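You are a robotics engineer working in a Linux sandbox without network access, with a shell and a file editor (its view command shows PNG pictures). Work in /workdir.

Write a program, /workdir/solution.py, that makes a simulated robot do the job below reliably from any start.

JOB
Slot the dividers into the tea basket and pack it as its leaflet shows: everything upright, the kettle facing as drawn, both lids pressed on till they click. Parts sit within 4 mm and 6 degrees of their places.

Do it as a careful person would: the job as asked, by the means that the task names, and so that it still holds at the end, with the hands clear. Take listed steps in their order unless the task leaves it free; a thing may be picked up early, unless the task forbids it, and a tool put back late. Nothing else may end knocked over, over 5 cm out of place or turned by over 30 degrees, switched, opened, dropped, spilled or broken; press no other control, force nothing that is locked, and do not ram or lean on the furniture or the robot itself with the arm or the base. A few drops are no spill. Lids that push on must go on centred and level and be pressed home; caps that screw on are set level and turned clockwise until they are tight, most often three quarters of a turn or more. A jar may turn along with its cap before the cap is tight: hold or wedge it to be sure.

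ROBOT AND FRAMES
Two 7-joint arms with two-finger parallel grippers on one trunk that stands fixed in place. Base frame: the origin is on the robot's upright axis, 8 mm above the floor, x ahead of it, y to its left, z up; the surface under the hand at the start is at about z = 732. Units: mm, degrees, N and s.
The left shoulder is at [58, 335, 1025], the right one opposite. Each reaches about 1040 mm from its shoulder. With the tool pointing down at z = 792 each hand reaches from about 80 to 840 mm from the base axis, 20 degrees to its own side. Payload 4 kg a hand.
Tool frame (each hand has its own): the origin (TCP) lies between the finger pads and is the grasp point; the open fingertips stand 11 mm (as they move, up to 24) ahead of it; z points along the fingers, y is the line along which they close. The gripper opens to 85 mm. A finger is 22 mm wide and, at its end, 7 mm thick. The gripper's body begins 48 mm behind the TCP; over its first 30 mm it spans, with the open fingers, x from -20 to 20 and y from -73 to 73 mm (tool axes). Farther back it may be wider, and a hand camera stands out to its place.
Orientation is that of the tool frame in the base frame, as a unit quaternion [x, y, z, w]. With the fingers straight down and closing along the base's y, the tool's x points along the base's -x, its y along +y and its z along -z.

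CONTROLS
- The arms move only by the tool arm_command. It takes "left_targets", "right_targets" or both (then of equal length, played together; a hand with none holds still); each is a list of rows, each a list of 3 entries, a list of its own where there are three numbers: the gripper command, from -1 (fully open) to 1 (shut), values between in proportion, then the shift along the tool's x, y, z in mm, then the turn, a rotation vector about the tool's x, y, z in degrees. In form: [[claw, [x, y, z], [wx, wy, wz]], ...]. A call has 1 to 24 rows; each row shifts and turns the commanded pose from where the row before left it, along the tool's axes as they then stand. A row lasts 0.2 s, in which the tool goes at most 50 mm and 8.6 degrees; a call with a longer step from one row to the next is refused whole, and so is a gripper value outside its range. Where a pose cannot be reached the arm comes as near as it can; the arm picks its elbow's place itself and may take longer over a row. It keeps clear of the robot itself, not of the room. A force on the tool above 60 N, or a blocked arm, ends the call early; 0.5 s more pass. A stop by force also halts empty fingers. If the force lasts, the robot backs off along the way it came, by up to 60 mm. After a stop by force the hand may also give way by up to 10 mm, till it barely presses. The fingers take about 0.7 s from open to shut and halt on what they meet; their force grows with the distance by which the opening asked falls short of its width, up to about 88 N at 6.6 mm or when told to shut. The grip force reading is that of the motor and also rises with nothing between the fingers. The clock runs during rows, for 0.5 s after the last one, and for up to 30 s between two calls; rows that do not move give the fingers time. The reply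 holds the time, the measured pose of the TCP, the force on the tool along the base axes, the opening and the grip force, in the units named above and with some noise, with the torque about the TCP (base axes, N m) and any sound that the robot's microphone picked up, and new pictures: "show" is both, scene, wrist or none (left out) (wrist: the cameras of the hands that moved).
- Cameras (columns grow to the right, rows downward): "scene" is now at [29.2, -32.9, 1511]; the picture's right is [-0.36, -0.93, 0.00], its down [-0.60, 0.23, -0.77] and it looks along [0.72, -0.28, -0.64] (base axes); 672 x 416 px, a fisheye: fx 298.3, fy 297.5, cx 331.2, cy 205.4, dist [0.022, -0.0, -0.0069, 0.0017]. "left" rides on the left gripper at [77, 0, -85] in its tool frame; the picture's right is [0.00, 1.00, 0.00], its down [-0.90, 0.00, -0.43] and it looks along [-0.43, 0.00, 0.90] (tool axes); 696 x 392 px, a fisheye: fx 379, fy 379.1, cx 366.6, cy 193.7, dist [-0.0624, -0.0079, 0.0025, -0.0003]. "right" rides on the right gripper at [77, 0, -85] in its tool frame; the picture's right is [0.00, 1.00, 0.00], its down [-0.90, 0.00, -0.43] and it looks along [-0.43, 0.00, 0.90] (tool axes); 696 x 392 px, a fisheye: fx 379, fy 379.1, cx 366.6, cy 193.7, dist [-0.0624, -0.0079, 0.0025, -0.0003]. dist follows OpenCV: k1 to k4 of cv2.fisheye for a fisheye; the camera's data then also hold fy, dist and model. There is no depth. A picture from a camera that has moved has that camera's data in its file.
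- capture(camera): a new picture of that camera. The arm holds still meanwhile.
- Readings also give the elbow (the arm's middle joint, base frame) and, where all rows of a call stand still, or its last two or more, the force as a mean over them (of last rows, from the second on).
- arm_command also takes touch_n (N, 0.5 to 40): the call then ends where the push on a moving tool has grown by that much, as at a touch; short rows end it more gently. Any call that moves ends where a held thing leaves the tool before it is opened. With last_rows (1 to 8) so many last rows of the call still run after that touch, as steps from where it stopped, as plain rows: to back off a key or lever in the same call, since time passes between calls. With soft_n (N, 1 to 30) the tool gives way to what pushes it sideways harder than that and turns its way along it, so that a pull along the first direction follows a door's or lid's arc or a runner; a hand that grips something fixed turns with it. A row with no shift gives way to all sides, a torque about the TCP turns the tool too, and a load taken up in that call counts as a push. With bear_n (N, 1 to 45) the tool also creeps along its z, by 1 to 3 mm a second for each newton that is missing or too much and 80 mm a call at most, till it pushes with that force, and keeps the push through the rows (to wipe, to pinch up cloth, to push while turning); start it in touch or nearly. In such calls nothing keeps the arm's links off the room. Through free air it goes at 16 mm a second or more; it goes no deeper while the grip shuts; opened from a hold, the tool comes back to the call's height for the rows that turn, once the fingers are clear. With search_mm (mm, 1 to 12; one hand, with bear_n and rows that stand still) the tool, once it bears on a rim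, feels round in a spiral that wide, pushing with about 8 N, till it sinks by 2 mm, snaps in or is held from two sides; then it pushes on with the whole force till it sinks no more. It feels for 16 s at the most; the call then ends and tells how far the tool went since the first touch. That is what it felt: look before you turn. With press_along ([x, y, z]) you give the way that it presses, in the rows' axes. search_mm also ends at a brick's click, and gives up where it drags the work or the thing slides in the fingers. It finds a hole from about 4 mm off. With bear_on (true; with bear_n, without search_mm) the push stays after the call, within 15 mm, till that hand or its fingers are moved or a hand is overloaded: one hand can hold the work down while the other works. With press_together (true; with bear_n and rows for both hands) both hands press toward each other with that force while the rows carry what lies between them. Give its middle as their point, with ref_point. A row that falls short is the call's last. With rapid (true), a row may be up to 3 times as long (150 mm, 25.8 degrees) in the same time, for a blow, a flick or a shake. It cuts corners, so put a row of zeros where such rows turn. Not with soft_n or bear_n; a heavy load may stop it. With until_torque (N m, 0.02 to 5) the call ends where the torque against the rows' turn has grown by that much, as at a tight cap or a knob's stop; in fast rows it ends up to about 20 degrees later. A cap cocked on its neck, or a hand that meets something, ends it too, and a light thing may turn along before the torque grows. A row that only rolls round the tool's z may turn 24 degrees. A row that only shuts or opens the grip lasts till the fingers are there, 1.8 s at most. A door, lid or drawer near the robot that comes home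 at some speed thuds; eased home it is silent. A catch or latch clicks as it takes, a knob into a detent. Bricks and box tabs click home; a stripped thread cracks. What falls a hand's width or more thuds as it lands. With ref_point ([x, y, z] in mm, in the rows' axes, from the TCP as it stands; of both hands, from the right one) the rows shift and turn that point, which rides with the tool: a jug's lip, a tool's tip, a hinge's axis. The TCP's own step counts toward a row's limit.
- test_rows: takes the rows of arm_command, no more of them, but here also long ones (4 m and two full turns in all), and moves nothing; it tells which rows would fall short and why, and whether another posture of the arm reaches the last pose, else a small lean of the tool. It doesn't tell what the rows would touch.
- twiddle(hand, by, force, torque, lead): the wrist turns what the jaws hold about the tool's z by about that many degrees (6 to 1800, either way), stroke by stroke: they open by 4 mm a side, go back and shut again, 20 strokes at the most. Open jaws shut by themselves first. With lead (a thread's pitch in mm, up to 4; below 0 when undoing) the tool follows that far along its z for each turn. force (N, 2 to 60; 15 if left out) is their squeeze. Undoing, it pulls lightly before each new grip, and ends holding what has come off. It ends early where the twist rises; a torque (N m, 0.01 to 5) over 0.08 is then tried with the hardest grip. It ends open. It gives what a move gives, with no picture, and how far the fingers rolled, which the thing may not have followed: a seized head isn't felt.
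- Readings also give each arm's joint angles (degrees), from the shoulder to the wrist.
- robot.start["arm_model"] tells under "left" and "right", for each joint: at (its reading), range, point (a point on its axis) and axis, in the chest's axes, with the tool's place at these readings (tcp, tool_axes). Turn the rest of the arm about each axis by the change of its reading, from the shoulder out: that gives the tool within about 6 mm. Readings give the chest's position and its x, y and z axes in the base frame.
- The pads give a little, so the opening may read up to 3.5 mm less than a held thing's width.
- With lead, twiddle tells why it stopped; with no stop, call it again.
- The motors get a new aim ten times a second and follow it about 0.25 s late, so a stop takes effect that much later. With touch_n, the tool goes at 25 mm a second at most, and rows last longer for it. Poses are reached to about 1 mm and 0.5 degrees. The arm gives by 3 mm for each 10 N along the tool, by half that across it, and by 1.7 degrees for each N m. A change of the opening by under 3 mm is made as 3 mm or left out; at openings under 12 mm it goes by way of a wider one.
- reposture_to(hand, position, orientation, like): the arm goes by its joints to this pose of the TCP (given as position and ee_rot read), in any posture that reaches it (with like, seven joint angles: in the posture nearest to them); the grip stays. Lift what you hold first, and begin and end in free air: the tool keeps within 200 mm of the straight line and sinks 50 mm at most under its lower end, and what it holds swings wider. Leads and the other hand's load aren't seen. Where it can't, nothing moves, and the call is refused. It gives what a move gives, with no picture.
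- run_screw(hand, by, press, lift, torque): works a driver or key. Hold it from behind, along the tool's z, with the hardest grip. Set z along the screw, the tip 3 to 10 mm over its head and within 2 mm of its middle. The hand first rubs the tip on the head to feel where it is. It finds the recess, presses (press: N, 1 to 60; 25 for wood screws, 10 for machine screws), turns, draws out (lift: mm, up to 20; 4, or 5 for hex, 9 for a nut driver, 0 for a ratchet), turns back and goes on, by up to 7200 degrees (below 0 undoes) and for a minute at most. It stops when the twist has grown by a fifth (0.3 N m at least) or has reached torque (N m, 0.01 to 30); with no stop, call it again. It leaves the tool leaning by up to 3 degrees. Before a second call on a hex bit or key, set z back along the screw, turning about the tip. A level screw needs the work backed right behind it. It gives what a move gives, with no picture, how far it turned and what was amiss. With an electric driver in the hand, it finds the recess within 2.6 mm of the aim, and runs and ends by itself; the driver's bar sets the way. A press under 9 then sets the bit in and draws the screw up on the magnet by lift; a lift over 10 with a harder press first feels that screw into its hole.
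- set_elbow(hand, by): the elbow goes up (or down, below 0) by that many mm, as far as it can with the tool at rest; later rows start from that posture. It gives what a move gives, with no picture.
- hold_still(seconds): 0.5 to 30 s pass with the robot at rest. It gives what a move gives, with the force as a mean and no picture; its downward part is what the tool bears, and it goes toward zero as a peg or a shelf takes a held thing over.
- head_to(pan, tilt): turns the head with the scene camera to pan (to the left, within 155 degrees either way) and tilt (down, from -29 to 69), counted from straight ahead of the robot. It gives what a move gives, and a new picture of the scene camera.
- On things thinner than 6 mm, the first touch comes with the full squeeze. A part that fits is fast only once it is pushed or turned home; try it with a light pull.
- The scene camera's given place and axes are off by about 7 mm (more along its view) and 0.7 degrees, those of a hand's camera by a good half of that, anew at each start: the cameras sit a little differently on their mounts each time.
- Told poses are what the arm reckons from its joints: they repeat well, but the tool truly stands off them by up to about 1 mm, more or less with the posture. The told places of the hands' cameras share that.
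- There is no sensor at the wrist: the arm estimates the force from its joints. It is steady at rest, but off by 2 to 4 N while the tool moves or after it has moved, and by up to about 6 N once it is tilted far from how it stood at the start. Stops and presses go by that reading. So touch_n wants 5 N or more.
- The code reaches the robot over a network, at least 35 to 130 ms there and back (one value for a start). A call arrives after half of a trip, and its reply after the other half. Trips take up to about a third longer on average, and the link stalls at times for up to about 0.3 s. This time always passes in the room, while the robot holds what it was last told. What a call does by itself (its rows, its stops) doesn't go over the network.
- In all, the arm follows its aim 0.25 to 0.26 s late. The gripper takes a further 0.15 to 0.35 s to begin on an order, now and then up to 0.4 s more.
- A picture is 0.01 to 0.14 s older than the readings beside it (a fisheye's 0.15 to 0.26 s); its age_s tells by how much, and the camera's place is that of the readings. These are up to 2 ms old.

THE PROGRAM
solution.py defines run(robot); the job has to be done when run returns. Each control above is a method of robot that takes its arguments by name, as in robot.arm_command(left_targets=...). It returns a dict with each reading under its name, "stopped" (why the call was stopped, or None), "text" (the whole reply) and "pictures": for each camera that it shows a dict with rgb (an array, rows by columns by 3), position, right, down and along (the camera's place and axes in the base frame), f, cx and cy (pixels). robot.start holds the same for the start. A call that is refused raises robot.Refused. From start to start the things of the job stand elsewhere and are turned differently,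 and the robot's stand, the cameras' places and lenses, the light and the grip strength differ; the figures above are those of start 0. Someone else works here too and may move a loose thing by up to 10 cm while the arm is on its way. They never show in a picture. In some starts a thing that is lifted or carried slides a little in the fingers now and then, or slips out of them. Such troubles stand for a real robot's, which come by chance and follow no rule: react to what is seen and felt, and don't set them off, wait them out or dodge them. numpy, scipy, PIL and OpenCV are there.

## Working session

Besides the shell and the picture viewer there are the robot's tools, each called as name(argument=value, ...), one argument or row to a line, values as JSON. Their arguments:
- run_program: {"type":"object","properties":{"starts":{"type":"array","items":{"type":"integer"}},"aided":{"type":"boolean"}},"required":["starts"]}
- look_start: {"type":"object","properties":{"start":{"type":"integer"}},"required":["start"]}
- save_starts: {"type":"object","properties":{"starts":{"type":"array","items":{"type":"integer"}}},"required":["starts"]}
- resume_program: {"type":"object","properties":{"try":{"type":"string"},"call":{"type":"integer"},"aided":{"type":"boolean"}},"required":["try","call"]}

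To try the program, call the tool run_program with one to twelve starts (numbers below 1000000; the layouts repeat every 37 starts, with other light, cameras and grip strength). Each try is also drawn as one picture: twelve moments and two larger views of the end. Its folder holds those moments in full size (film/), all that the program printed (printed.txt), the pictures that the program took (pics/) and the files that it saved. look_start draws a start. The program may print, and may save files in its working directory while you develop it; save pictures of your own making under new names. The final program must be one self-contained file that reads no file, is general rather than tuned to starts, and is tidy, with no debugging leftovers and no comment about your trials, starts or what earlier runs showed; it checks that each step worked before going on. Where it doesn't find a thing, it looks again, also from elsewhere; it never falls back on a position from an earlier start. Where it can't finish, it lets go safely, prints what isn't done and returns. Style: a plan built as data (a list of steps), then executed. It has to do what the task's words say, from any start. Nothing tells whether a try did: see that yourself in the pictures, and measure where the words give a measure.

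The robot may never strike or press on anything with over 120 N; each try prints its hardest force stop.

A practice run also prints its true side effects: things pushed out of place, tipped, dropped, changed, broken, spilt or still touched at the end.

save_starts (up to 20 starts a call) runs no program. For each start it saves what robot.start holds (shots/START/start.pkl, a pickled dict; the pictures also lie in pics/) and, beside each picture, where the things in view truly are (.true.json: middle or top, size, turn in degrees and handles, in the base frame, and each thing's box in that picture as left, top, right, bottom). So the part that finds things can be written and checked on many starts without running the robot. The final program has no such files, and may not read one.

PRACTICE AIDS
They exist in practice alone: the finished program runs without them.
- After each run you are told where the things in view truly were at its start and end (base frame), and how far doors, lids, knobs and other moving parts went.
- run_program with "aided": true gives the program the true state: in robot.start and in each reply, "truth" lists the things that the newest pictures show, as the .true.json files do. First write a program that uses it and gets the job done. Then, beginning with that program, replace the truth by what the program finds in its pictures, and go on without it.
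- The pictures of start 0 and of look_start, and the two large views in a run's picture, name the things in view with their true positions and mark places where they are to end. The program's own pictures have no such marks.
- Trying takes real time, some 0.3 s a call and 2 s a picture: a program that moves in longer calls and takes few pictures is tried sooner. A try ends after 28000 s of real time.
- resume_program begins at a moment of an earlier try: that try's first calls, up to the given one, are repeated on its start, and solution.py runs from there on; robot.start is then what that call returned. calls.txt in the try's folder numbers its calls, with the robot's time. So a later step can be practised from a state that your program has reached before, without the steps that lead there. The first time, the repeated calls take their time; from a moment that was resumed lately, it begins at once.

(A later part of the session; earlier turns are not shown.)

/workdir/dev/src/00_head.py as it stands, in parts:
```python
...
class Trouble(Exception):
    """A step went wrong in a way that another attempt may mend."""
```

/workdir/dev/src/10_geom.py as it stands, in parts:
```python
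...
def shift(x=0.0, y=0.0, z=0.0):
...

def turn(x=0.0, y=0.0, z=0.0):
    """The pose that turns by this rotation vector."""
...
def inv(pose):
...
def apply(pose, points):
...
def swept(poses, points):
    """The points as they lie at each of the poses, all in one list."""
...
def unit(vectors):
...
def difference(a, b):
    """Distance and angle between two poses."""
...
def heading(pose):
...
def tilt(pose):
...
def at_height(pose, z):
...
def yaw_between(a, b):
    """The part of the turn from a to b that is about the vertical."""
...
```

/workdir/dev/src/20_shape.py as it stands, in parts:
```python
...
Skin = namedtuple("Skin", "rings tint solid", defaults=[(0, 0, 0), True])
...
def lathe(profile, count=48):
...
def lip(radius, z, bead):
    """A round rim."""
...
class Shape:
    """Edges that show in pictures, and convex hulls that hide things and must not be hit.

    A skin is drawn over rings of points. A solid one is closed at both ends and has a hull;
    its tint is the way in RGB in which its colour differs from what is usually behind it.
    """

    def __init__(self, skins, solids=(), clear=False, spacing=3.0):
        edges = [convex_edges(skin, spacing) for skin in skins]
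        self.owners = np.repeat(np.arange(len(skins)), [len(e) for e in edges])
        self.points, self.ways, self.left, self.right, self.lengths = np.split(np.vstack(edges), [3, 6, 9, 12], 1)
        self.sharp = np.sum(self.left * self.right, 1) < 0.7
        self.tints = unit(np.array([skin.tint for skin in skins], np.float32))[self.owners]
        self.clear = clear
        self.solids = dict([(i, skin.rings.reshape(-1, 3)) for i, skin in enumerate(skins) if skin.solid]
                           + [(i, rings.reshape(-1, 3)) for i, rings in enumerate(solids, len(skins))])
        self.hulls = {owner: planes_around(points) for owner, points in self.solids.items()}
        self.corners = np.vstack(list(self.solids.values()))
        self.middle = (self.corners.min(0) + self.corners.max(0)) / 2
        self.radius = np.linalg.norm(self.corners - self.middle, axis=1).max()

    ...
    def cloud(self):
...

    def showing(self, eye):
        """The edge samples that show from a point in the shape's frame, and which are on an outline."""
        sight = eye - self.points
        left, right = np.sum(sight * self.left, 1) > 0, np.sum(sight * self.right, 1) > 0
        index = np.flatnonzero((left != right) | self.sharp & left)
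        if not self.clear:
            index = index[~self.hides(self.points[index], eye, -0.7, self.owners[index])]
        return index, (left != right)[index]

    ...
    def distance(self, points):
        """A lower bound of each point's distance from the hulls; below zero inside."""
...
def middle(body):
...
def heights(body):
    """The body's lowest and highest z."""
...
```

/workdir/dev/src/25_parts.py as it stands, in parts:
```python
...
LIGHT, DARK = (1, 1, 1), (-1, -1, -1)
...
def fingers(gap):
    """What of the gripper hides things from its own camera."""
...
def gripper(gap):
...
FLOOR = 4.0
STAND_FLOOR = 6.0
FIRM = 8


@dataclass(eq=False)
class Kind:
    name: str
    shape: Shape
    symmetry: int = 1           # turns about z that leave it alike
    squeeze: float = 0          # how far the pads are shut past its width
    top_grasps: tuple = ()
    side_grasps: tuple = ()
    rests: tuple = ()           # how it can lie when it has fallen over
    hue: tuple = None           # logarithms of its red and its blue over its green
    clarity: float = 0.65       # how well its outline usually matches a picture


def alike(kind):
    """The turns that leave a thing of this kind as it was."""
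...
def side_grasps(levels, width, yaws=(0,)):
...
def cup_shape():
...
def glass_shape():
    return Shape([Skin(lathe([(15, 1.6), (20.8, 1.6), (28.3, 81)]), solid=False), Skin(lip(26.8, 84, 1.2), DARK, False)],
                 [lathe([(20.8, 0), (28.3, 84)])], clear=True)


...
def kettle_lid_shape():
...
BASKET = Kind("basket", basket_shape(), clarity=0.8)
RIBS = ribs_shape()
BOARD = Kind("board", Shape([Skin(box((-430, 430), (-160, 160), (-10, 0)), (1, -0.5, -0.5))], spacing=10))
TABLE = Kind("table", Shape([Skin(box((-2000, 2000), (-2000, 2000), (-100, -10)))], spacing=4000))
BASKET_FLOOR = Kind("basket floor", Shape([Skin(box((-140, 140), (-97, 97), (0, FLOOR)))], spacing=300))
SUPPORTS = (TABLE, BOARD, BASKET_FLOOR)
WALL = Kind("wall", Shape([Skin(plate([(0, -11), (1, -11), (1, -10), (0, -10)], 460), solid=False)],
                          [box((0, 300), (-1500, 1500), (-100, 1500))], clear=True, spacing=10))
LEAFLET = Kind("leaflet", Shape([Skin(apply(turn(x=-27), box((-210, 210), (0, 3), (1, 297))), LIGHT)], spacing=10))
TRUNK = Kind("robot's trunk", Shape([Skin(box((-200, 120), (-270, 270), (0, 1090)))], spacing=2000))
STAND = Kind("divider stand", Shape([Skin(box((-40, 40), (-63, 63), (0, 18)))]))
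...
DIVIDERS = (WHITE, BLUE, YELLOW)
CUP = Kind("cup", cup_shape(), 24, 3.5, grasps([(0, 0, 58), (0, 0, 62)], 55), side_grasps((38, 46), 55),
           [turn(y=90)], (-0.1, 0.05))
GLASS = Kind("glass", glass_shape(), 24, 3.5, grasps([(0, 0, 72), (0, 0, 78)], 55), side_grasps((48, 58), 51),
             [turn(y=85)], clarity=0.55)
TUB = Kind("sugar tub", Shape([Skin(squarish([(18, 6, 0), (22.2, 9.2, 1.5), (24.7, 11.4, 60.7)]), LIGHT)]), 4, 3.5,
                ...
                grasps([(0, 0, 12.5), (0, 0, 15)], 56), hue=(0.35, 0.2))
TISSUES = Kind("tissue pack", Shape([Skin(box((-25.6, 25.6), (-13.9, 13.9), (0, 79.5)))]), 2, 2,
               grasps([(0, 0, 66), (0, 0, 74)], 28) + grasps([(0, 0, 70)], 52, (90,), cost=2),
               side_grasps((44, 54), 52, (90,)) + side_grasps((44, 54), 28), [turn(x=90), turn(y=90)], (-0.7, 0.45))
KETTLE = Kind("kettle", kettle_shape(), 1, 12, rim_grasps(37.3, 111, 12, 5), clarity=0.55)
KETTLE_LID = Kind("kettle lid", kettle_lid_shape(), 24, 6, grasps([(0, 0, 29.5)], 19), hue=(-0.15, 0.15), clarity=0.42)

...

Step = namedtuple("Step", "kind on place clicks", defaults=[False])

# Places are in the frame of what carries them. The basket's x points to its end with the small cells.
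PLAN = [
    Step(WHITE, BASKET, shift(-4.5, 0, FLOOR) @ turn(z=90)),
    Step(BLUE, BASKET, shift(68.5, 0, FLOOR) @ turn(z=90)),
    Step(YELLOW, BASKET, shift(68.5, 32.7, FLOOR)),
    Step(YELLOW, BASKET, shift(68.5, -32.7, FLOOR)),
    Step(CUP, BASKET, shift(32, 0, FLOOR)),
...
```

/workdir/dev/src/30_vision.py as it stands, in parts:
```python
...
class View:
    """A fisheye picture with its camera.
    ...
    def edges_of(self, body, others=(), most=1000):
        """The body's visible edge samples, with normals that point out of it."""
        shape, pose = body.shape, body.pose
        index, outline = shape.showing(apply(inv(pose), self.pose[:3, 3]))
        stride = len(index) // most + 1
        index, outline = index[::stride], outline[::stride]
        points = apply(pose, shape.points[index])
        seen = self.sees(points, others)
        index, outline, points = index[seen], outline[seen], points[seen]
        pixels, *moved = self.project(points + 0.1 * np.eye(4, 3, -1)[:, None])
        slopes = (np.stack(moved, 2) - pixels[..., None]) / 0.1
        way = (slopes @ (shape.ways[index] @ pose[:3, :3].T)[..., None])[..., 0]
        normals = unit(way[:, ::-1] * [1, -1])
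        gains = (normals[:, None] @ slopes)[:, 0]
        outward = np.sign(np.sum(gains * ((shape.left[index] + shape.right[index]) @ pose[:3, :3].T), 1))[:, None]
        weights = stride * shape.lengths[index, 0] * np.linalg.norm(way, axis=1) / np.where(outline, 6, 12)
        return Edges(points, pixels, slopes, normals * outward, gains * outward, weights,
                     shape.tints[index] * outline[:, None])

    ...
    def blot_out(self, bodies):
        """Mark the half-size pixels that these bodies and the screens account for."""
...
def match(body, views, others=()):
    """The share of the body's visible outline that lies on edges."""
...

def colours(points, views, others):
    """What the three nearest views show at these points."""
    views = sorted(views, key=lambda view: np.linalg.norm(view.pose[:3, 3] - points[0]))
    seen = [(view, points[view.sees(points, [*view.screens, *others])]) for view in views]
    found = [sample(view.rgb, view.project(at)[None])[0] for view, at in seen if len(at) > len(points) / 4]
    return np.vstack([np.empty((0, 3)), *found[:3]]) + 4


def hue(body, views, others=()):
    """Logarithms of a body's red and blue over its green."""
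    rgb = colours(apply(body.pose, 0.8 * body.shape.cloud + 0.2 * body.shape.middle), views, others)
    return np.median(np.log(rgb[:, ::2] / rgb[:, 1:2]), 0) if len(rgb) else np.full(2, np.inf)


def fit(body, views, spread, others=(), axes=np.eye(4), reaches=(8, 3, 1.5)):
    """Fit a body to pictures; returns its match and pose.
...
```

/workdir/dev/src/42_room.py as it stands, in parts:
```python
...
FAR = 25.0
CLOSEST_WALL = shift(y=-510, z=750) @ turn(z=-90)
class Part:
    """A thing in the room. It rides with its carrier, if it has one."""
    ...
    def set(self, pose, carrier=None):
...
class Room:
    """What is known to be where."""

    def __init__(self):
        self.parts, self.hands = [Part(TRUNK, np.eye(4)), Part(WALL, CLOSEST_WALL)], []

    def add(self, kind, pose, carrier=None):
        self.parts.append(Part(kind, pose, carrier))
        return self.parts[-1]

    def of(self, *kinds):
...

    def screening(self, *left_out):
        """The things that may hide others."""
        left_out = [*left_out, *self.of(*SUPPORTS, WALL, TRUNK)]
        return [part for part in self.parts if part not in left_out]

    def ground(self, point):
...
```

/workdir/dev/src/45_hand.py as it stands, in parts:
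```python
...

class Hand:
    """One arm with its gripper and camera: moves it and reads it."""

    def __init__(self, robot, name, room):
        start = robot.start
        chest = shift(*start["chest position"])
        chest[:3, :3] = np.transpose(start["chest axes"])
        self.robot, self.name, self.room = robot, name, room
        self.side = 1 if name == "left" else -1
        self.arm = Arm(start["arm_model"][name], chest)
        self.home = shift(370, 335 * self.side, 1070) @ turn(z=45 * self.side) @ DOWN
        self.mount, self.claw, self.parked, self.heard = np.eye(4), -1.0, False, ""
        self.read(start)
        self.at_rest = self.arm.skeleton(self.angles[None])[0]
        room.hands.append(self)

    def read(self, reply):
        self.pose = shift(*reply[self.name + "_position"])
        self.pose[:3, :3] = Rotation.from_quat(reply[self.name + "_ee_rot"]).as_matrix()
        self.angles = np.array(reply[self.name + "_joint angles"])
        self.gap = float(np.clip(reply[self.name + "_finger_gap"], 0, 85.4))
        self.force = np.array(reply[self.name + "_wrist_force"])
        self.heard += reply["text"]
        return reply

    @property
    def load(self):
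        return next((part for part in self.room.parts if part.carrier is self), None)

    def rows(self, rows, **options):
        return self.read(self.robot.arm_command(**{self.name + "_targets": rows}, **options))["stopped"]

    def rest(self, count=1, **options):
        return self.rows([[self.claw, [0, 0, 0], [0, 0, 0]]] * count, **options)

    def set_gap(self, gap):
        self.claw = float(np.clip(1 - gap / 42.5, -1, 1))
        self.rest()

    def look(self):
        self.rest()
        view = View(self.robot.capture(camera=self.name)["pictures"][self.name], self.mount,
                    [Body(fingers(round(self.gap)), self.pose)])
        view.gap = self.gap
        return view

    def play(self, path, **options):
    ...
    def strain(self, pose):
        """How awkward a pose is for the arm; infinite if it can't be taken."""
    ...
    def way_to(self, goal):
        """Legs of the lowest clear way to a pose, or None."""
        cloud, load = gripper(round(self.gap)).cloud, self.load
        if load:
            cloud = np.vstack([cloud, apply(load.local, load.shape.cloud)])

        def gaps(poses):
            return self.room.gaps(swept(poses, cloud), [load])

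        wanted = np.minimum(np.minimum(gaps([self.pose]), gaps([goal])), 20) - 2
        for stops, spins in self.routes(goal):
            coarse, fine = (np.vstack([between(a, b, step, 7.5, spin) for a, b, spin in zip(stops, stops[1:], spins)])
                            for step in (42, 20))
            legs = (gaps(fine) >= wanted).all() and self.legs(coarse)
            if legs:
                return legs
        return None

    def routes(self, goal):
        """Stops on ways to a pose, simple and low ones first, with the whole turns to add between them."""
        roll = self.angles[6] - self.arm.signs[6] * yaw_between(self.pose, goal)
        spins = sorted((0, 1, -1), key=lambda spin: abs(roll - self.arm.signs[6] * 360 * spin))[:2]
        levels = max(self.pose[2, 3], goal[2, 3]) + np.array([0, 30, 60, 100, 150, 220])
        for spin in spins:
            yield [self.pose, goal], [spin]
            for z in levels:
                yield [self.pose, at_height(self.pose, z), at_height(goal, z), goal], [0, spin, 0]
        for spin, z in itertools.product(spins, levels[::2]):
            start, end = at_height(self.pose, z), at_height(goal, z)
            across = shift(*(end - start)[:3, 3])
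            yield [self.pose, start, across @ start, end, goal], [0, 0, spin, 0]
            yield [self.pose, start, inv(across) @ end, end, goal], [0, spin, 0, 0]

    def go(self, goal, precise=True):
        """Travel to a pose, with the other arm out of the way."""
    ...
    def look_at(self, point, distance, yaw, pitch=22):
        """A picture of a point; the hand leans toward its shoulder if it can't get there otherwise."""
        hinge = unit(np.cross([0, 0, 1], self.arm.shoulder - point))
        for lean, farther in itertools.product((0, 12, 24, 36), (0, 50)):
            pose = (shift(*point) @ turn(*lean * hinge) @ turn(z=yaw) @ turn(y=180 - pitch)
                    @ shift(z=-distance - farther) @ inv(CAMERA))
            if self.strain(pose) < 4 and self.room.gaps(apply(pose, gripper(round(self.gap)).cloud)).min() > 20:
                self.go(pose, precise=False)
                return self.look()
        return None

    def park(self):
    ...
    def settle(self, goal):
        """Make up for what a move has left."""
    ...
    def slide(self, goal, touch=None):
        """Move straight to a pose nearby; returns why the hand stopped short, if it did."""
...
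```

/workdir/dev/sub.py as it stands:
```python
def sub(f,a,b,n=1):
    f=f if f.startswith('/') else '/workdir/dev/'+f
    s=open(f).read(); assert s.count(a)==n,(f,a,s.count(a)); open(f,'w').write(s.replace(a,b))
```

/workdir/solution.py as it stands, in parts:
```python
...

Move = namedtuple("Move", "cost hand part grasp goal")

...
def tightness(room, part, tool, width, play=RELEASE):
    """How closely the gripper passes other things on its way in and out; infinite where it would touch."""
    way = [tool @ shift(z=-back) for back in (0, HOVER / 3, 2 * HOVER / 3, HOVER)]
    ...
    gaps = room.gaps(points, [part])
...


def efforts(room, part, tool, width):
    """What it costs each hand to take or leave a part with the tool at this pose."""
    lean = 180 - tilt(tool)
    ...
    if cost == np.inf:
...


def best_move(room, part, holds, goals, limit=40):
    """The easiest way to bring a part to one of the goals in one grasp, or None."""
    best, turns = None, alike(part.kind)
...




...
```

View /workdir/v/a.png

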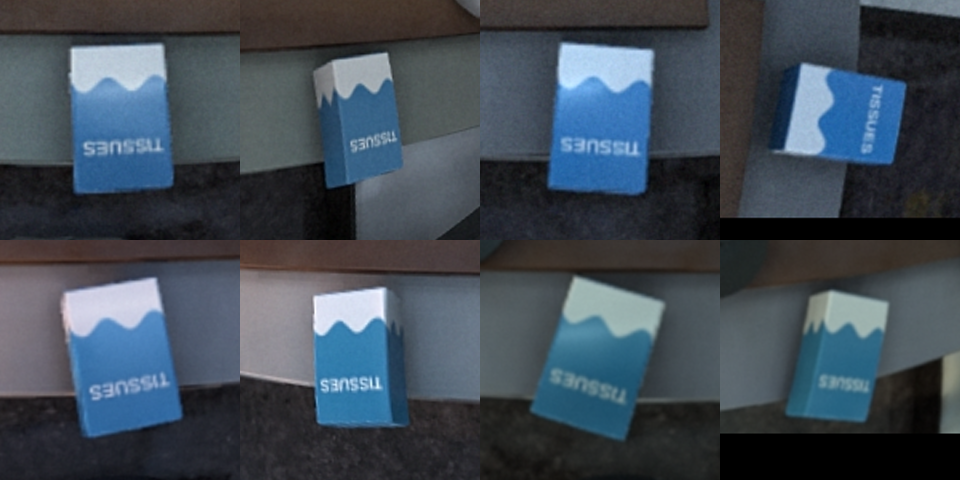

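```bash
cd /workdir/dev; cat > /tmp/e1.py <<'E'
import sys; sys.path.insert(0,'/workdir/dev')
from sub import sub
# view-dependent glass
sub('src/20_shape.py','''    its tint is the way in RGB in which its colour differs from what is usually behind it.
    """

    def __init__(self, skins, solids=(), clear=False, spacing=3.0):''','''    its tint is the way in RGB in which its colour differs from what is usually behind it.
    aside is the shape that shows instead when it is seen from the side.
    """

    def __init__(self, skins, solids=(), clear=False, spacing=3.0, aside=None):''')
sub('src/20_shape.py','''        self.clear = clear
''','''        self.clear, self.aside = clear, aside
''')
sub('src/20_shape.py','''    def showing(self, eye):''','''    def seen_from(self, eye):
        return self.aside if self.aside and unit(eye - self.middle)[2] < 0.55 else self

    def showing(self, eye):''')
sub('src/30_vision.py','''        shape, pose = body.shape, body.pose
        index, outline = shape.showing(apply(inv(pose), self.pose[:3, 3]))
''','''        pose = body.pose
        eye = apply(inv(pose), self.pose[:3, 3])
        shape = body.shape.seen_from(eye)
        index, outline = shape.showing(eye)
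''')
sub('src/25_parts.py','''    return Shape([Skin(lathe([(15, 1.6), (20.8, 1.6), (28.3, 81)]), solid=False), Skin(lip(26.8, 84, 1.2), DARK, False)],
                 [lathe([(20.8, 0), (28.3, 84)])], clear=True)''','''    body = lathe([(20.8, 0), (28.2, 84)])
    skins = [Skin(lathe([(15, 1.6), (20.8, 1.6), (28.3, 81)]), solid=False), Skin(lip(26.8, 84, 1.2), DARK, False)]
    return Shape(skins, [body], clear=True, aside=Shape([Skin(body)]))''')
sub('src/25_parts.py','[turn(y=85)], clarity=0.55)','[turn(y=85)], clarity=0.5)')
sub('src/25_parts.py','''    clarity: float = 0.65 ''','''    hue_from: float = 0         # the height from which on it has that hue
    clarity: float = 0.65 ''')
sub('src/25_parts.py','''(0, 79.5)))]), 2, 2,''','''(0, 79.5)))]), 2, 3,''')
sub('src/25_parts.py','''side_grasps((44, 54), 28), [turn(x=90), turn(y=90)], (-0.7, 0.45))''','''side_grasps((44, 54), 28), [turn(x=90), turn(y=90)],
               (-0.8, 0.45), hue_from=62)''')
sub('src/25_parts.py','''FIRM = 8
''','''FIRM = 8
ROUND = 24
''')
for a in ('cup_shape(), 24','glass_shape(), 24','kettle_lid_shape(), 24'): sub('src/25_parts.py',a,a[:-2]+'ROUND')
sub('src/25_parts.py','''Step = namedtuple("Step", "kind on place clicks", defaults=[False])
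''','''@dataclass(eq=False)
class Step:
    kind: Kind
    on: Kind
    place: np.ndarray
    clicks: bool = False

''')
s=open('/workdir/dev/src/25_parts.py').read().rstrip('\n')+'\nPACKED = list(dict.fromkeys(step.kind for step in PLAN))\n\n\n'; open('/workdir/dev/src/25_parts.py','w').write(s)
sub('src/30_vision.py','''def hue(body, views, others=()):
    """Logarithms of a body's red and blue over its green."""
    rgb = colours(apply(body.pose, 0.8 * body.shape.cloud + 0.2 * body.shape.middle), views, others)
''','''def hue(body, lowest, views, others):
    """Logarithms of the red and the blue over the green of a body, from a height on it upward."""
    points = body.shape.cloud[body.shape.cloud[:, 2] >= lowest]
    rgb = colours(apply(body.pose, 0.8 * points + 0.2 * points.mean(0)), views, others)
''')
sub('src/30_vision.py','''def colours(points''','''def exposure(body, views, others):
    """How much of the body's outline the pictures would show."""
    return sum(view.edges_of(body, [*view.screens, *others]).weights.sum() for view in views)


def colours(points''')
sub('src/42_room.py','''        self.parts, self.hands = [Part(TRUNK, np.eye(4)), Part(WALL, CLOSEST_WALL)], []
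''','''        self.parts, self.hands = [Part(TRUNK, np.eye(4)), Part(WALL, CLOSEST_WALL)], []
        self.setbacks = []
''')
sub('src/42_room.py','''    """What is known to be where."""''','''    """What is known to be where; setbacks are the tool's poses at which something went wrong."""''')
sub('src/42_room.py','''    def screening(self, *left_out):
        """The things that may hide others."""
        left_out = [*left_out, *self.of(*SUPPORTS, WALL, TRUNK)]
        return [part for part in self.parts if part not in left_out]
''','''    def one(self, kind):
        if not self.of(kind):
            raise Trouble(f"the {kind.name} is not to be seen")
        return self.of(kind)[0]

    def missing(self):
        """The kinds of which the plan needs more than are known."""
        return [kind for kind in PACKED if len(self.of(kind)) < sum(step.kind is kind for step in PLAN)]

    def screening(self, *left_out):
        """The things at rest that may hide others."""
        left_out = [*left_out, *self.of(*SUPPORTS, WALL, TRUNK)]
        return [part for part in self.parts if part not in left_out and part.carrier not in self.hands]

    def skyline(self, start, end):
        """The top of the loose things that stand, or may have been moved, under the way between two points."""
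        way = np.linspace(start[:2], end[:2], 20)
        loose = [part for part in self.screening() if part.kind in (BASKET, *PACKED) and part.carrier is None]
        return max((heights(part)[1] for part in loose
                    if np.linalg.norm(way - middle(part)[:2], axis=1).min() < part.shape.radius + 150), default=0)
''')
E
python /tmp/e1.py
cat > src/48_find.py <<'E'
# ---------------------------------------------------------------- finding things in pictures

Find = namedtuple("Find", "score kind pose")

LEVEL = (4, 4, 0, 0, 0, 4)
LOOSE = (4, 4, 4, 6, 6, 6)
SURE, LIKELY, GONE = 0.72, 0.45, 0.33
STAGES = ("standing", "astray", "lying", "propped")


def spaced(low, high, step):
    """The middles of equal stretches, none longer than step, that fill a range."""
    ends = np.linspace(low, high, int(np.ceil((high - low) / step)) + 1)
    return (ends[1:] + ends[:-1]) / 2


def laid(shape, pose, point):
    """The pose moved so that the shape's middle is over the point and its lowest corner level with it."""
    body = Body(shape, pose)
    return shift(*point - np.r_[middle(body)[:2], heights(body)[0]]) @ pose


def search(shape, poses, views, reach, spread, others=(), reaches=(8, 3, 1.5), keep=3):
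    """The best fits of a shape that start within reach of one of the poses, as (match, pose)."""
    starts = []
    for score, pose in sorted((scan(Body(shape, pose), views, reach) for pose in poses), key=lambda found: -found[0]):
        if len(starts) < keep and all(np.any(np.array(difference(pose, start)) > (12, 20)) for start in starts):
            starts.append(pose)
    return sorted((fit(Body(shape, pose), views, spread, others, reaches=reaches) for pose in starts),
                  key=lambda found: -found[0])


def yaws(symmetry):
    return [turn(z=yaw) for yaw in np.arange(0, 360 / symmetry, 15)]


def stances(kind, room, stage):
    """Poses from which to seek a kind of thing at one of the STAGES."""
    board, basket = room.one(BOARD).pose, room.one(BASKET).pose
    xs, ys = spaced(-430, 430, 80), spaced(-160, 160, 80)
    on_board = [board @ shift(x, y) for x in xs for y in ys]
    on_board = [spot for spot in on_board if (np.abs((inv(basket) @ spot)[:2, 3]) > (125, 80)).any()]
    beside = [board @ shift(x, y, -10) for x in [*xs, 470, 550] for y in [-200, *ys, 200] if x > 430 or abs(y) > 160]
    inside = [basket @ shift(x, y, FLOOR) for x in spaced(-120, 120, 80) for y in (-40, 40)]
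    edges = ([board @ shift(x, 160 * side, -10) @ turn(z=90 * side) for x in xs for side in (1, -1)]
             + [board @ shift(430, y, -10) for y in ys])
    upright, lying = yaws(kind.symmetry), [yaw @ rest for yaw in yaws(1) for rest in kind.rests]
    choices = {"standing": [(on_board, upright)],
               "astray": [(beside + inside, upright), (edges, [turn(y=16) @ yaw for yaw in upright])],
               "lying": [(beside + on_board + inside, lying)],
               "propped": [(beside + inside, [yaw @ turn(y=60) for yaw in yaws(1) if kind.rests])]}
    if kind in DIVIDERS:
        racked = [spot @ shift(z=STAND_FLOOR) for spot in on_board]
        choices["standing"] = [([board @ shift(x, 0, STAND_FLOOR) for x in xs[:3]], [turn(z=90)])]
        choices["astray"] = [(racked, [turn(z=yaw) for yaw in range(60, 121, 6)]), (inside, yaws(2)[::6])]
    return [laid(kind.shape, spot @ attitude, spot[:3, 3])
            for spots, attitudes in choices[stage] for spot in spots for attitude in attitudes]


def overlaps(body, others):
    points = apply(body.pose, body.shape.cloud)
    return any(np.mean(other.shape.distance(apply(inv(other.pose), points)) < -2) > 0.04 for other in others)


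def rate(kind, pose, views, others):
    """How surely a thing of this kind is at this pose: about 1 for certain, 0 where it can't be."""
    body = Body(kind.shape, pose)
    if kind.hue and np.linalg.norm(hue(body, kind.hue_from, views, others) - kind.hue) > 0.36:
        return 0.0
    solid = [other for other in others if not (kind in DIVIDERS and other.kind in (STAND, *DIVIDERS))]
    return 0.0 if overlaps(body, solid) else match(body, views, others) / kind.clarity


def settled(kind, pose, views, room, others):
    """The pose refitted flat on what is under it, if the pictures agree with that."""
    body = Body(kind.shape, pose)
    centre, up = middle(body), pose[2, :3]
    ground = room.ground(centre)
    wanted = max(((rest @ spin)[2, :3] for rest in (np.eye(4), *kind.rests) for spin in alike(kind)), key=up.dot)
    if up @ wanted < np.cos(np.radians(13)) or abs(heights(body)[0] - ground) > 5.5:
        return pose
    flat = laid(kind.shape, pose @ turn(*np.degrees(np.cross(wanted, up))), np.r_[centre[:2], ground])
    score, flat = fit(Body(kind.shape, flat), views, LEVEL, others, reaches=(4, 1.5))
    return flat if score > 0.82 * match(body, views, others) else pose


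def seek(kind, poses, views, room, reach=44, keep=4):
    """Finds of a kind of thing that start from these poses."""
    others, finds = room.screening(), []
    for view in views:
        view.blot_out(others)
    for _, pose in search(kind.shape, poses, views, reach, LEVEL if kind in DIVIDERS else LOOSE, others, keep=keep):
        pose = settled(kind, pose, views, room, others)
        finds.append(Find(rate(kind, pose, views, others), kind, pose))
    return finds


def refit(part, views, room):
    """Bring a part's pose up to date, keeping it level unless the pictures speak against that.

    Returns whether it is still there.
    """
    others = room.screening(part)
    score, pose = fit(part, views, LEVEL, others)
    if part.kind is not BASKET:
        loose_score, loose = fit(Body(part.shape, pose), views, LOOSE, others)
        if loose_score > 1.1 * score + 0.1:
            score, pose = loose_score, loose
    if score > GONE * part.kind.clarity:
        part.set(pose, part.carrier)
    return score > GONE * part.kind.clarity


E
cat > src/50_survey.py <<'E'
# ---------------------------------------------------------------- looking around

# Where each hand looks, in the board's frame (x to the robot's right, y away from it), and from which side.
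SURVEY = {"left": [(-100, -130, 0), (-340, -60, 0), (-310, 40, 70)],
          "right": [(120, -140, 0), (330, -150, 0), (300, 80, 0), (460, 90, -20), (450, -20, -80)]}


class Surveyor:
    """Fills the room with what the cameras show."""

    def __init__(self, robot, room):
        self.robot, self.room = robot, room
        self.ready, self.rounds = False, 0

    def get_bearings(self):
        """Find the furniture and the basket, calibrate the hands' cameras, and find the parts."""
        room = self.room
        room.parts = room.of(TRUNK, WALL)
        for hand in room.hands:
            hand.park()
        self.overview()
        basket, board = room.one(BASKET), room.one(BOARD)
        close, views = [], []
        for hand in room.hands:
            rough = basket.pose
            close += self.calibrate(hand)
            if not views:
                board.set(basket.pose @ inv(rough) @ board.pose)
            views += self.survey(hand)
        ends = [basket.pose @ turn(z=yaw) for yaw in (0, 180)]
        basket.set(max(ends, key=lambda pose: match(Body(RIBS, pose), close, [basket])))
        self.find_furniture(close + views, 12)
        self.ready = True
        self.take_stock(close + views)
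        if room.missing():
            self.search_everywhere()

    def overview(self):
        """The basket and the furniture, roughly, from the head's camera."""
        room = self.room
        for pan, tilt_down in ((0, 55), (-15, 50), (15, 60)):
            view = View(self.robot.head_to(pan=pan, tilt=tilt_down)["pictures"]["scene"], np.eye(4))
            view.blot_out([])
            poses = [shift(x, y, 745) @ turn(z=yaw) for x in spaced(350, 850, 100) for y in spaced(-300, 300, 100)
                     for yaw in range(-180, 0, 6)]
            score, pose = search(BASKET.shape, poses, [view], 52, (5, 5, 8, 0, 0, 3), reaches=(12, 6, 3))[0]
            if score > 0.33:
                break
        else:
            raise Trouble("the basket is not to be seen")
        basket = room.add(BASKET, pose)
        room.add(BASKET_FLOOR, pose, basket)
        view.blot_out([basket])
        poses = [shift(x, y, 0) @ shift(*pose[:3, 3]) @ turn(z=yaw) for x in (-100, 0, 100) for y in (-100, 0, 100)
                 for yaw in range(-130, -50, 2)]
        board = room.add(BOARD, search(BOARD.shape, poses, [view], 52, (5, 5, 0, 0, 0, 1), [basket], (12, 6, 3))[0][1])
        room.add(TABLE, board.pose, board)
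        room.add(LEAFLET, board.pose, board)
        self.find_furniture([view], 0)

    def find_furniture(self, views, doubt):
        """Find the wall and the leaflet; doubt is how far off the board's known place may be."""
        room = self.room
        basket, board = room.one(BASKET), room.one(BOARD)
        if doubt:
            level = Body(BOARD.shape, at_height(board.pose, basket.pose[2, 3]))
            board.set(fit(level, views, (5, 5, 0, 0, 0, 1), [basket], reaches=(doubt, 4, 1.5))[1])
        for view in views:
            view.blot_out([basket, board])
        walls = [shift(x) @ turn(z=yaw) for x in spaced(520, 720, 40) for yaw in range(-6, 7, 2)]
        leaflets = [shift(x, y, -10) @ turn(z=yaw) for x in spaced(0, 320, 80) for y in (220, 300)
                    for yaw in range(-12, 13, 3)]
        for kind, places, reach in ((WALL, walls, 20), (LEAFLET, leaflets, 40)):
            found = search(kind.shape, [board.pose @ place for place in places], views, reach, (4, 4, 0, 0, 0, 1.5),
                           [basket], (12, 6, 3))
            room.one(kind).set(found[0][1], board)

    def calibrate(self, hand):
        """Find a hand camera's error by looking at the basket from three sides."""
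        basket = self.room.one(BASKET)
        hand.mount[:] = np.eye(4)
        views = [hand.look_at(middle(basket), 280, yaw * hand.side) for yaw in (180, 90, 10)]
        views = [view for view in views if view]
        if len(views) > 1:
            self.seek_basket(views[-1:], 30, 4)
            basket.set(calibrate(hand.mount, basket, views, ()))
            if min(match(basket, [view]) for view in views) > 0.5:
                return views
        raise Trouble(f"the {hand.name} camera could not be calibrated")

    def seek_basket(self, views, reach, twist):
        basket = self.room.one(BASKET)
        for view in views:
            view.blot_out([])
        offsets = spaced(-reach, reach, 60)
        poses = [shift(x, y) @ basket.pose @ turn(z=yaw) for x in offsets for y in offsets
                 for yaw in range(-twist, twist + 1, 2)]
        basket.set(search(BASKET.shape, poses, views, 32, (4, 4, 0, 0, 0, 2))[0][1])

    def survey(self, hand):
        """Pictures of a hand's side of the table, from other angles in each round."""
        board, aside = self.room.one(BOARD).pose, (0, 40, -40)[self.rounds % 3]
        views = [hand.look_at(apply(board, np.array([x, y, 30])), 330, heading(board) + 90 + yaw + aside)
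                 for x, y, yaw in SURVEY[hand.name]]
        return [view for view in views if view]

    def look_round(self, point, distance, count=3):
        """Pictures of a point from several sides."""
        hands = sorted(self.room.hands, key=lambda hand: -hand.side * point[1])
        hand = next((hand for hand in hands if not hand.load), hands[0])
        views = []
        for yaw in (10, 90, 170, 50, 130, 220):
            if len(views) < count:
                views += filter(None, [hand.look_at(point, distance, yaw * hand.side)])
        return views

    def look_again(self, point):
        """Find out how things now stand near a point, and farther off if something has gone."""
        views = self.look_round(point, 300)
        self.review(views)
        self.take_stock(views)
        if self.room.missing():
            self.search_everywhere()

    def search_everywhere(self):
        self.rounds += 1
        views = self.look_round(middle(self.room.one(BASKET)), 300, 2)
        views += [view for hand in self.room.hands for view in self.survey(hand)]
        self.review(views)
        self.take_stock(views)

    def review(self, views):
        """Bring the known things up to date, and forget those that are no longer where they were."""
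        room = self.room
        basket = room.one(BASKET)
        if exposure(basket, views, room.screening(basket)) > 150 and match(basket, views, room.screening(basket)) < 0.4:
            self.seek_basket(views, 120, 24)
        for part in [basket, *room.of(*PACKED)]:
            shows = part.carrier not in room.hands and exposure(part, views, room.screening(part)) > 30
            if shows and not refit(part, views, room) and part is not basket:
                room.parts.remove(part)

    def take_stock(self, views):
        """Seek the missing things in these pictures, and look closer at what is in doubt."""
        room, doubts = self.room, []
        for stage in STAGES:
            kinds = room.missing()
            while kinds:
                finds = [find for kind in kinds for find in seek(kind, stances(kind, room, stage), views, room)]
                doubts += finds
                added = [find.kind for find in sorted(finds, key=lambda find: -find.score) if self.accept(find, views)]
                kinds = [kind for kind in room.missing() if kind in added]
        for find in sorted(doubts, key=lambda find: -find.score):
            if find.kind in room.missing() and rate(find.kind, find.pose, views, room.screening()) > LIKELY:
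                self.examine(find)
        racked = [part for part in room.of(*DIVIDERS) if part.carrier is None]
        if len(racked) == sum(step.kind in DIVIDERS for step in PLAN):
            centre = np.mean([part.pose[:3, 3] for part in racked], 0)
            room.parts = [part for part in room.parts if part.kind is not STAND]
            room.add(STAND, shift(*centre) @ shift(z=-STAND_FLOOR) @ turn(z=heading(racked[0].pose)))

    def accept(self, find, views):
        """Enter a find in the room if it is sure; one that doesn't stand upright gets a closer look first."""
        if find.kind not in self.room.missing() or rate(find.kind, find.pose, views, self.room.screening()) < SURE:
            return False
        if tilt(find.pose) > 1:
            return self.examine(find)
        self.room.add(find.kind, find.pose)
        return True

    def examine(self, find):
        """Look closely at a find, and enter it in the room if it holds up."""
        views = self.look_round(middle(Body(find.kind.shape, find.pose)), 230)
        finds = seek(find.kind, [find.pose], views, self.room, reach=4) if views else []
        if finds and finds[0].score > 0.6:
            self.room.add(find.kind, finds[0].pose)
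            return True
        return False


E
```

```text
(no output)
```

```bash
cd /workdir/dev; cat > /tmp/e2.py <<'E'
import sys; sys.path.insert(0,'/workdir/dev')
from sub import sub
f='src/45_hand.py'
sub(f,'''        self.mount, self.claw, self.parked, self.heard = np.eye(4), -1.0, False, ""
''','''        self.mount, self.claw, self.parked = np.eye(4), -1.0, False
        self.grasp, self.clicked = None, False
''')
sub(f,'''        self.heard += reply["text"]
''','''        self.grip = reply[self.name + "_finger_force"]
        self.clicked |= "snap" in str(reply.get("heard"))
''')
sub(f,'''    def rows(self, rows''','''    @property
    def grips(self):
        return self.grip > 3 and self.gap > 1.6

    def cloud(self):
        """Points all over the gripper and its load, in the tool's frame."""
        cloud, load = gripper(round(self.gap)).cloud, self.load
        return np.vstack([cloud, apply(load.local, load.shape.cloud)]) if load else cloud

    def rows(self, rows''')
sub(f,'''    def look(self):
        self.rest()
''','''    def look(self):
        """A picture from the hand's camera. It also tells whether the load has slid in the fingers."""
        self.rest()
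''')
sub(f,'''        view.gap = self.gap
        return view
''','''        view.gap, load = self.gap, self.load
        if load:
            score, pose = fit(load, [view], SLIDING, axes=self.pose)
            if score > 1.2 * match(load, [view]) + 0.1:
                load.set(pose, self)
            view.screens.append(Body(load.shape, load.pose))
        return view
''')
sub(f,'''class Hand:''','''SLIDING = (3, 0.7, 3, 1, 5, 1)


class Hand:''')
sub(f,'''        cloud, load = gripper(round(self.gap)).cloud, self.load
        if load:
            cloud = np.vstack([cloud, apply(load.local, load.shape.cloud)])

        def gaps(poses):
            return self.room.gaps(swept(poses, cloud), [load])

        wanted = np.minimum(np.minimum(gaps([self.pose]), gaps([goal])), 20) - 2
        for stops, spins in self.routes(goal):''','''        cloud = self.cloud()

        def gaps(poses):
            return self.room.gaps(swept(poses, cloud), [self.load])

        wanted = np.minimum(np.minimum(gaps([self.pose]), gaps([goal])), 20) - 2
        hang = max(-(cloud @ pose[2, :3]).min() for pose in (self.pose, goal))
        across = np.linalg.norm((goal - self.pose)[:2, 3]) > 30
        lowest = self.room.skyline(self.pose[:3, 3], goal[:3, 3]) + hang + 12 if across else 0
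        for stops, spins in self.routes(goal, lowest):''')
sub(f,'''    def routes(self, goal):
        """Stops on ways to a pose, simple and low ones first, with the whole turns to add between them."""''','''    def routes(self, goal, lowest):
        """Stops on ways to a pose that cross at this height or above, with the whole turns to add between them."""''')
sub(f,'''        levels = max(self.pose[2, 3], goal[2, 3]) + np.array([0, 30, 60, 100, 150, 220])
        for spin in spins:
            yield [self.pose, goal], [spin]
''','''        levels = max(self.pose[2, 3], goal[2, 3], lowest) + np.array([0, 30, 60, 100, 150, 220])
        for spin in spins:
            if min(self.pose[2, 3], goal[2, 3]) > lowest:
                yield [self.pose, goal], [spin]
''')
sub(f,'''self.room.gaps(apply(pose, gripper(round(self.gap)).cloud)).min() > 20:''','''self.room.gaps(apply(pose, self.cloud()), [self.load]).min() > 20:''')
E
python /tmp/e2.py
cat > src/60_choose.py <<'E'
# ---------------------------------------------------------------- choosing grasps

Move = namedtuple("Move", "cost hand part grasp goal")

HOVER = 60
RELEASE = 8
TOO_HARD = 45


def opening(width, play):
    return round(min(max(width + play, 15), 85))


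def tightness(room, part, tool, width, play=RELEASE):
    """How closely the gripper passes other things on its way in and out; infinite where it would touch."""
    backs = np.linspace(0, HOVER, 4)
    points = np.vstack([swept([tool @ shift(z=-back) for back in backs], gripper(opening(width, play)).cloud),
                        swept([shift(z=back) @ tool for back in backs], gripper(round(width)).cloud)])
    gaps = room.gaps(points, [part])
    return np.sum(6 / gaps - 6 / FAR) if gaps.min() > 1.2 else np.inf


def efforts(room, part, tool, width):
    """What it costs each hand to take or leave a part with the tool at this pose."""
    lean = 180 - tilt(tool)
    cost = (lean / 35) ** 2 + tightness(room, part, tool, width) if lean < 67 else np.inf
    if cost == np.inf:
        return [cost] * len(room.hands)
    cost += 3 * sum(np.all(np.array(difference(tool, setback)) < (20, 20)) for setback in room.setbacks)
    return [cost + max(hand.strain(tool), hand.strain(shift(z=1.5 * HOVER) @ tool)) for hand in room.hands]


def best_move(room, part, holds, goals):
    """The easiest way to bring a part to one of the goals in one grasp, or None."""
    best, limit, turns = None, TOO_HARD, alike(part.kind)
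    ends = [goal @ spin for goal in goals for spin in turns]
    for hold in sorted(holds, key=lambda hold: hold.cost):
        if hold.cost >= limit or not ends:
            break
        takes = np.array([efforts(room, part, part.pose @ spin @ hold.pose, hold.width) for spin in turns])
        if hold.cost + takes.min() >= limit:
            continue
        leaves = np.array([efforts(room, part, end @ hold.pose, hold.width) for end in ends])
        twists = np.abs([[yaw_between(part.pose @ spin, end) for end in ends] for spin in turns])
        costs = hold.cost + takes[:, None] + leaves + twists[..., None] / 300
        i, j, k = np.unravel_index(costs.argmin(), costs.shape)
        if costs[i, j, k] < limit:
            limit = costs[i, j, k]
            best = Move(limit, room.hands[k], part, hold._replace(pose=turns[i] @ hold.pose), ends[j] @ inv(turns[i]))
    return best


def best_landing(room, hand, goals):
    """The easiest way to bring a hand's load to one of the goals, or None."""
    part = hand.load
    moves = [Move(efforts(room, part, end @ inv(part.local), hand.grasp.width)[room.hands.index(hand)]
                  + abs(yaw_between(part.pose, end)) / 300, hand, part, hand.grasp, end)
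             for end in (goal @ spin for goal in goals for spin in alike(part.kind))]
    return min((move for move in moves if move.cost < TOO_HARD), key=lambda move: move.cost, default=None)


def free_spots(room, part, count=4):
    """Places on the board with much room about them, the ones near the part preferred."""
    board = room.one(BOARD).pose
    others = np.vstack([apply(other.pose, other.shape.cloud[::3]) for other in room.screening(part)])[:, :2]
    spots = [board @ shift(x, y) for x in range(-380, 381, 20) for y in range(-120, 121, 20)]
    spaces = np.array([np.linalg.norm(others - spot[:2, 3], axis=1).min() for spot in spots])
    merits = np.minimum(spaces, 110) - np.array([difference(spot, part.pose)[0] for spot in spots]) / 10
    chosen = []
    for i in np.argsort(-merits):
        roomy = spaces[i] > np.linalg.norm(part.shape.corners[:, :2], axis=1).max() + 15
        if roomy and len(chosen) < count and all(difference(spots[i], spot)[0] > 70 for spot in chosen):
            chosen.append(spots[i])
    return chosen


def waysides(room, part):
    """Where a part can be set down on its way, as lists of poses: upright, or else lying with its top to the robot."""
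    spots = free_spots(room, part)
    yield [spot @ yaw for spot in spots for yaw in yaws(part.kind.symmetry)[::2]]
    lying = [turn(z=yaw - np.degrees(np.arctan2(rest[1, 2], rest[0, 2]))) @ rest
             for yaw in (-90, -135, 180) for rest in part.kind.rests]
    yield [laid(part.shape, spot @ attitude, spot[:3, 3]) for spot in spots for attitude in lying]


E
cat > src/70_pack.py <<'E'
# ---------------------------------------------------------------- packing

ATTEMPTS = 10
FALLEN = 35
NEAT, TOLERATED, NEAR = (3, 4), (4, 6), (16, 35)
FEELERS = [(0, 0), (2, 0), (-2, 0), (0, 2), (0, -2), (4, 0), (-4, 0)]
HARDEST_PRESS = 50


def within(part, goal, tolerance):
    """Whether a part is at a place, to within so many mm and degrees."""
    local, period = inv(goal) @ part.pose, 360 / part.kind.symmetry
    twist = 0 if part.kind.symmetry == ROUND else abs((heading(local) + period / 2) % period - period / 2)
    off = np.linalg.norm(apply(local, part.shape.middle) - part.shape.middle)
    return off < tolerance[0] and max(tilt(local), twist) < tolerance[1]


class Packer:
    """Carries out the steps of the plan, checks each and mends what goes wrong."""

    def __init__(self, robot):
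        self.room = Room()
        self.hands = [Hand(robot, name, self.room) for name in ("left", "right")]
        self.surveyor = Surveyor(robot, self.room)
        self.clicked, self.focus = set(), None

    def work(self, plan):
        """Do the steps in their order, look the result over, and redo what is amiss."""
        self.persist(lambda attempt: self.surveyor.ready, self.surveyor.get_bearings)
        for _ in range(3):
            for step in plan:
                self.persist(lambda attempt: self.done(step, NEAT if attempt < 3 else TOLERATED),
                             lambda: self.advance(step))
            self.surveyor.look_again(middle(self.room.one(BASKET)))
            if not self.undone(plan):
                return

    def persist(self, finished, action):
        """Repeat an action till it has had its effect, taking stock after each mishap."""
        trouble, shaken = Trouble("a part keeps ending up out of place"), False
        for attempt in range(ATTEMPTS):
            try:
                if shaken:
                    self.recover()
                    shaken = False
                if finished(attempt):
                    return
                action()
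            except Trouble as mishap:
                trouble, shaken = mishap, True
        if shaken or not finished(ATTEMPTS):
            raise trouble

    def goal(self, step):
        return self.room.one(step.on).pose @ step.place

    def occupant(self, step, tolerance=NEAR):
        parts = [part for part in self.room.of(step.kind) if part.carrier not in self.hands and self.room.of(step.on)]
        return next((part for part in parts if within(part, self.goal(step), tolerance)), None)

    def done(self, step, tolerance):
        if step.clicks:
            return step in self.clicked and self.occupant(step) is not None
        return self.occupant(step, tolerance) is not None

    def undone(self, plan):
        return [step for step in plan if not self.done(step, TOLERATED)]

    def advance(self, step):
        """Move a part to the step's place, or else to where it can be taken there from."""
        room, carrier = self.room, self.room.one(step.on)
        self.clicked.discard(step)
        placed = [self.occupant(other) for other in PLAN if other is not step]
        parts = [part for part in room.of(step.kind) if part not in placed]
        parts = [part for part in parts if part.carrier in self.hands or part is self.occupant(step)] or parts
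        if not parts:
            self.focus = None
            raise Trouble(f"the {step.kind.name} is not to be found")
        move = self.cheapest(parts, [self.goal(step)], upright=True)
        if move is None:
            move, carrier = self.detour(parts), room.one(BOARD)
        place = inv(carrier.pose) @ move.goal
        if not move.hand.load:
            self.pick(move)
        self.put(move.hand, carrier, place, step.clicks and carrier.kind is step.on)
        if step.clicks and move.hand.clicked:
            self.clicked.add(step)

    def cheapest(self, parts, goals, upright=False):
        moves = []
        for part in parts:
            fallen = tilt(part.pose) > FALLEN
            if part.carrier in self.hands:
                moves.append(best_landing(self.room, part.carrier, goals))
            elif not (fallen and upright):
                holds = part.kind.side_grasps if fallen else part.kind.top_grasps
                moves.append(best_move(self.room, part, holds, goals))
        return min(filter(None, moves), key=lambda move: move.cost, default=None)

    def detour(self, parts):
        for part in parts:
            for goals in waysides(self.room, part):
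                move = self.cheapest([part], goals)
                if move:
                    return move
        self.focus = middle(parts[0])
        raise Trouble(f"there is no way to move the {parts[0].kind.name}")

    def confirm(self, part, view):
        if not refit(part, [view], self.room):
            self.focus = middle(part)
            raise Trouble(f"the {part.kind.name} is not where it was")

    def pick(self, move):
        room, hand, part, grasp = self.room, move.hand, move.part, move.grasp
        self.focus = middle(part)
        try:
            hand.set_gap(85)
            hand.go(part.pose @ grasp.pose @ shift(z=-HOVER))
            self.confirm(part, hand.look())
            tool = part.pose @ grasp.pose
            play = min((20, 14, RELEASE), key=lambda play: tightness(room, part, tool, grasp.width, play) + 20 / play)
            hand.set_gap(opening(grasp.width, play))
            hand.settle(tool @ shift(z=-HOVER))
            if hand.slide(tool, touch=8) and difference(hand.pose, tool)[0] > 3:
                raise Trouble(f"something is in the way at the {part.kind.name}")
            hand.settle(tool)
            if fit(part, [hand.look()], LEVEL, room.screening(part))[0] < GONE * part.kind.clarity:
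                raise Trouble(f"the {part.kind.name} is not between the fingers")
            hand.set_gap(grasp.width - part.kind.squeeze)
            hand.rest(2)
            if not hand.grips:
                raise Trouble(f"the fingers missed the {part.kind.name}")
        except Trouble:
            room.setbacks.append(part.pose @ grasp.pose)
            raise
        hand.grasp = grasp
        part.set(shift(*(hand.pose @ [0, 1, 0, 0])[:3] * 0) @ part.pose, hand)
        if hand.slide(shift(z=HOVER) @ hand.pose) or not hand.grips:
            raise Trouble(f"the {part.kind.name} did not come up")

    def put(self, hand, carrier, place, clicks):
        room, part = self.room, hand.load

        def tool():
            return carrier.pose @ place @ inv(part.local)

        def check():
            view = hand.look()
            if not hand.grips:
                raise Trouble(f"the {part.kind.name} has slipped out")
            if carrier.kind is not BOARD:
                self.confirm(room.one(BASKET), view)

        self.focus = (carrier.pose @ place)[:3, 3]
        rise = next((rise for rise in range(30, 200, 10)
                     if room.gaps(apply(shift(z=rise) @ tool(), hand.cloud()), [part]).min() > 12), 200)
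        hand.go(shift(z=rise) @ tool())
        hand.clicked = False
        for x, y in FEELERS:
            check()
            aim = shift(*(carrier.pose @ place)[:3, :2] @ (x, y)) @ tool()
            hand.settle(shift(z=rise) @ aim)
            if not hand.slide(shift(z=4) @ aim, touch=8):
                hand.slide(shift(z=-4) @ aim, touch=6)
            if hand.pose[2, 3] - aim[2, 3] < (5.5 if clicks else 12) or not hand.grips:
                break
            hand.slide(shift(z=rise) @ aim)
        else:
            room.setbacks.append(tool())
            raise Trouble(f"the {part.kind.name} does not go into its place")
        check()
        if clicks and not hand.clicked:
            hand.press()
        part.set(carrier.pose @ place @ inv(part.local @ inv(tool() @ inv(tool()))) @ part.local, carrier)
E
echo
```

```text
(no output)
```

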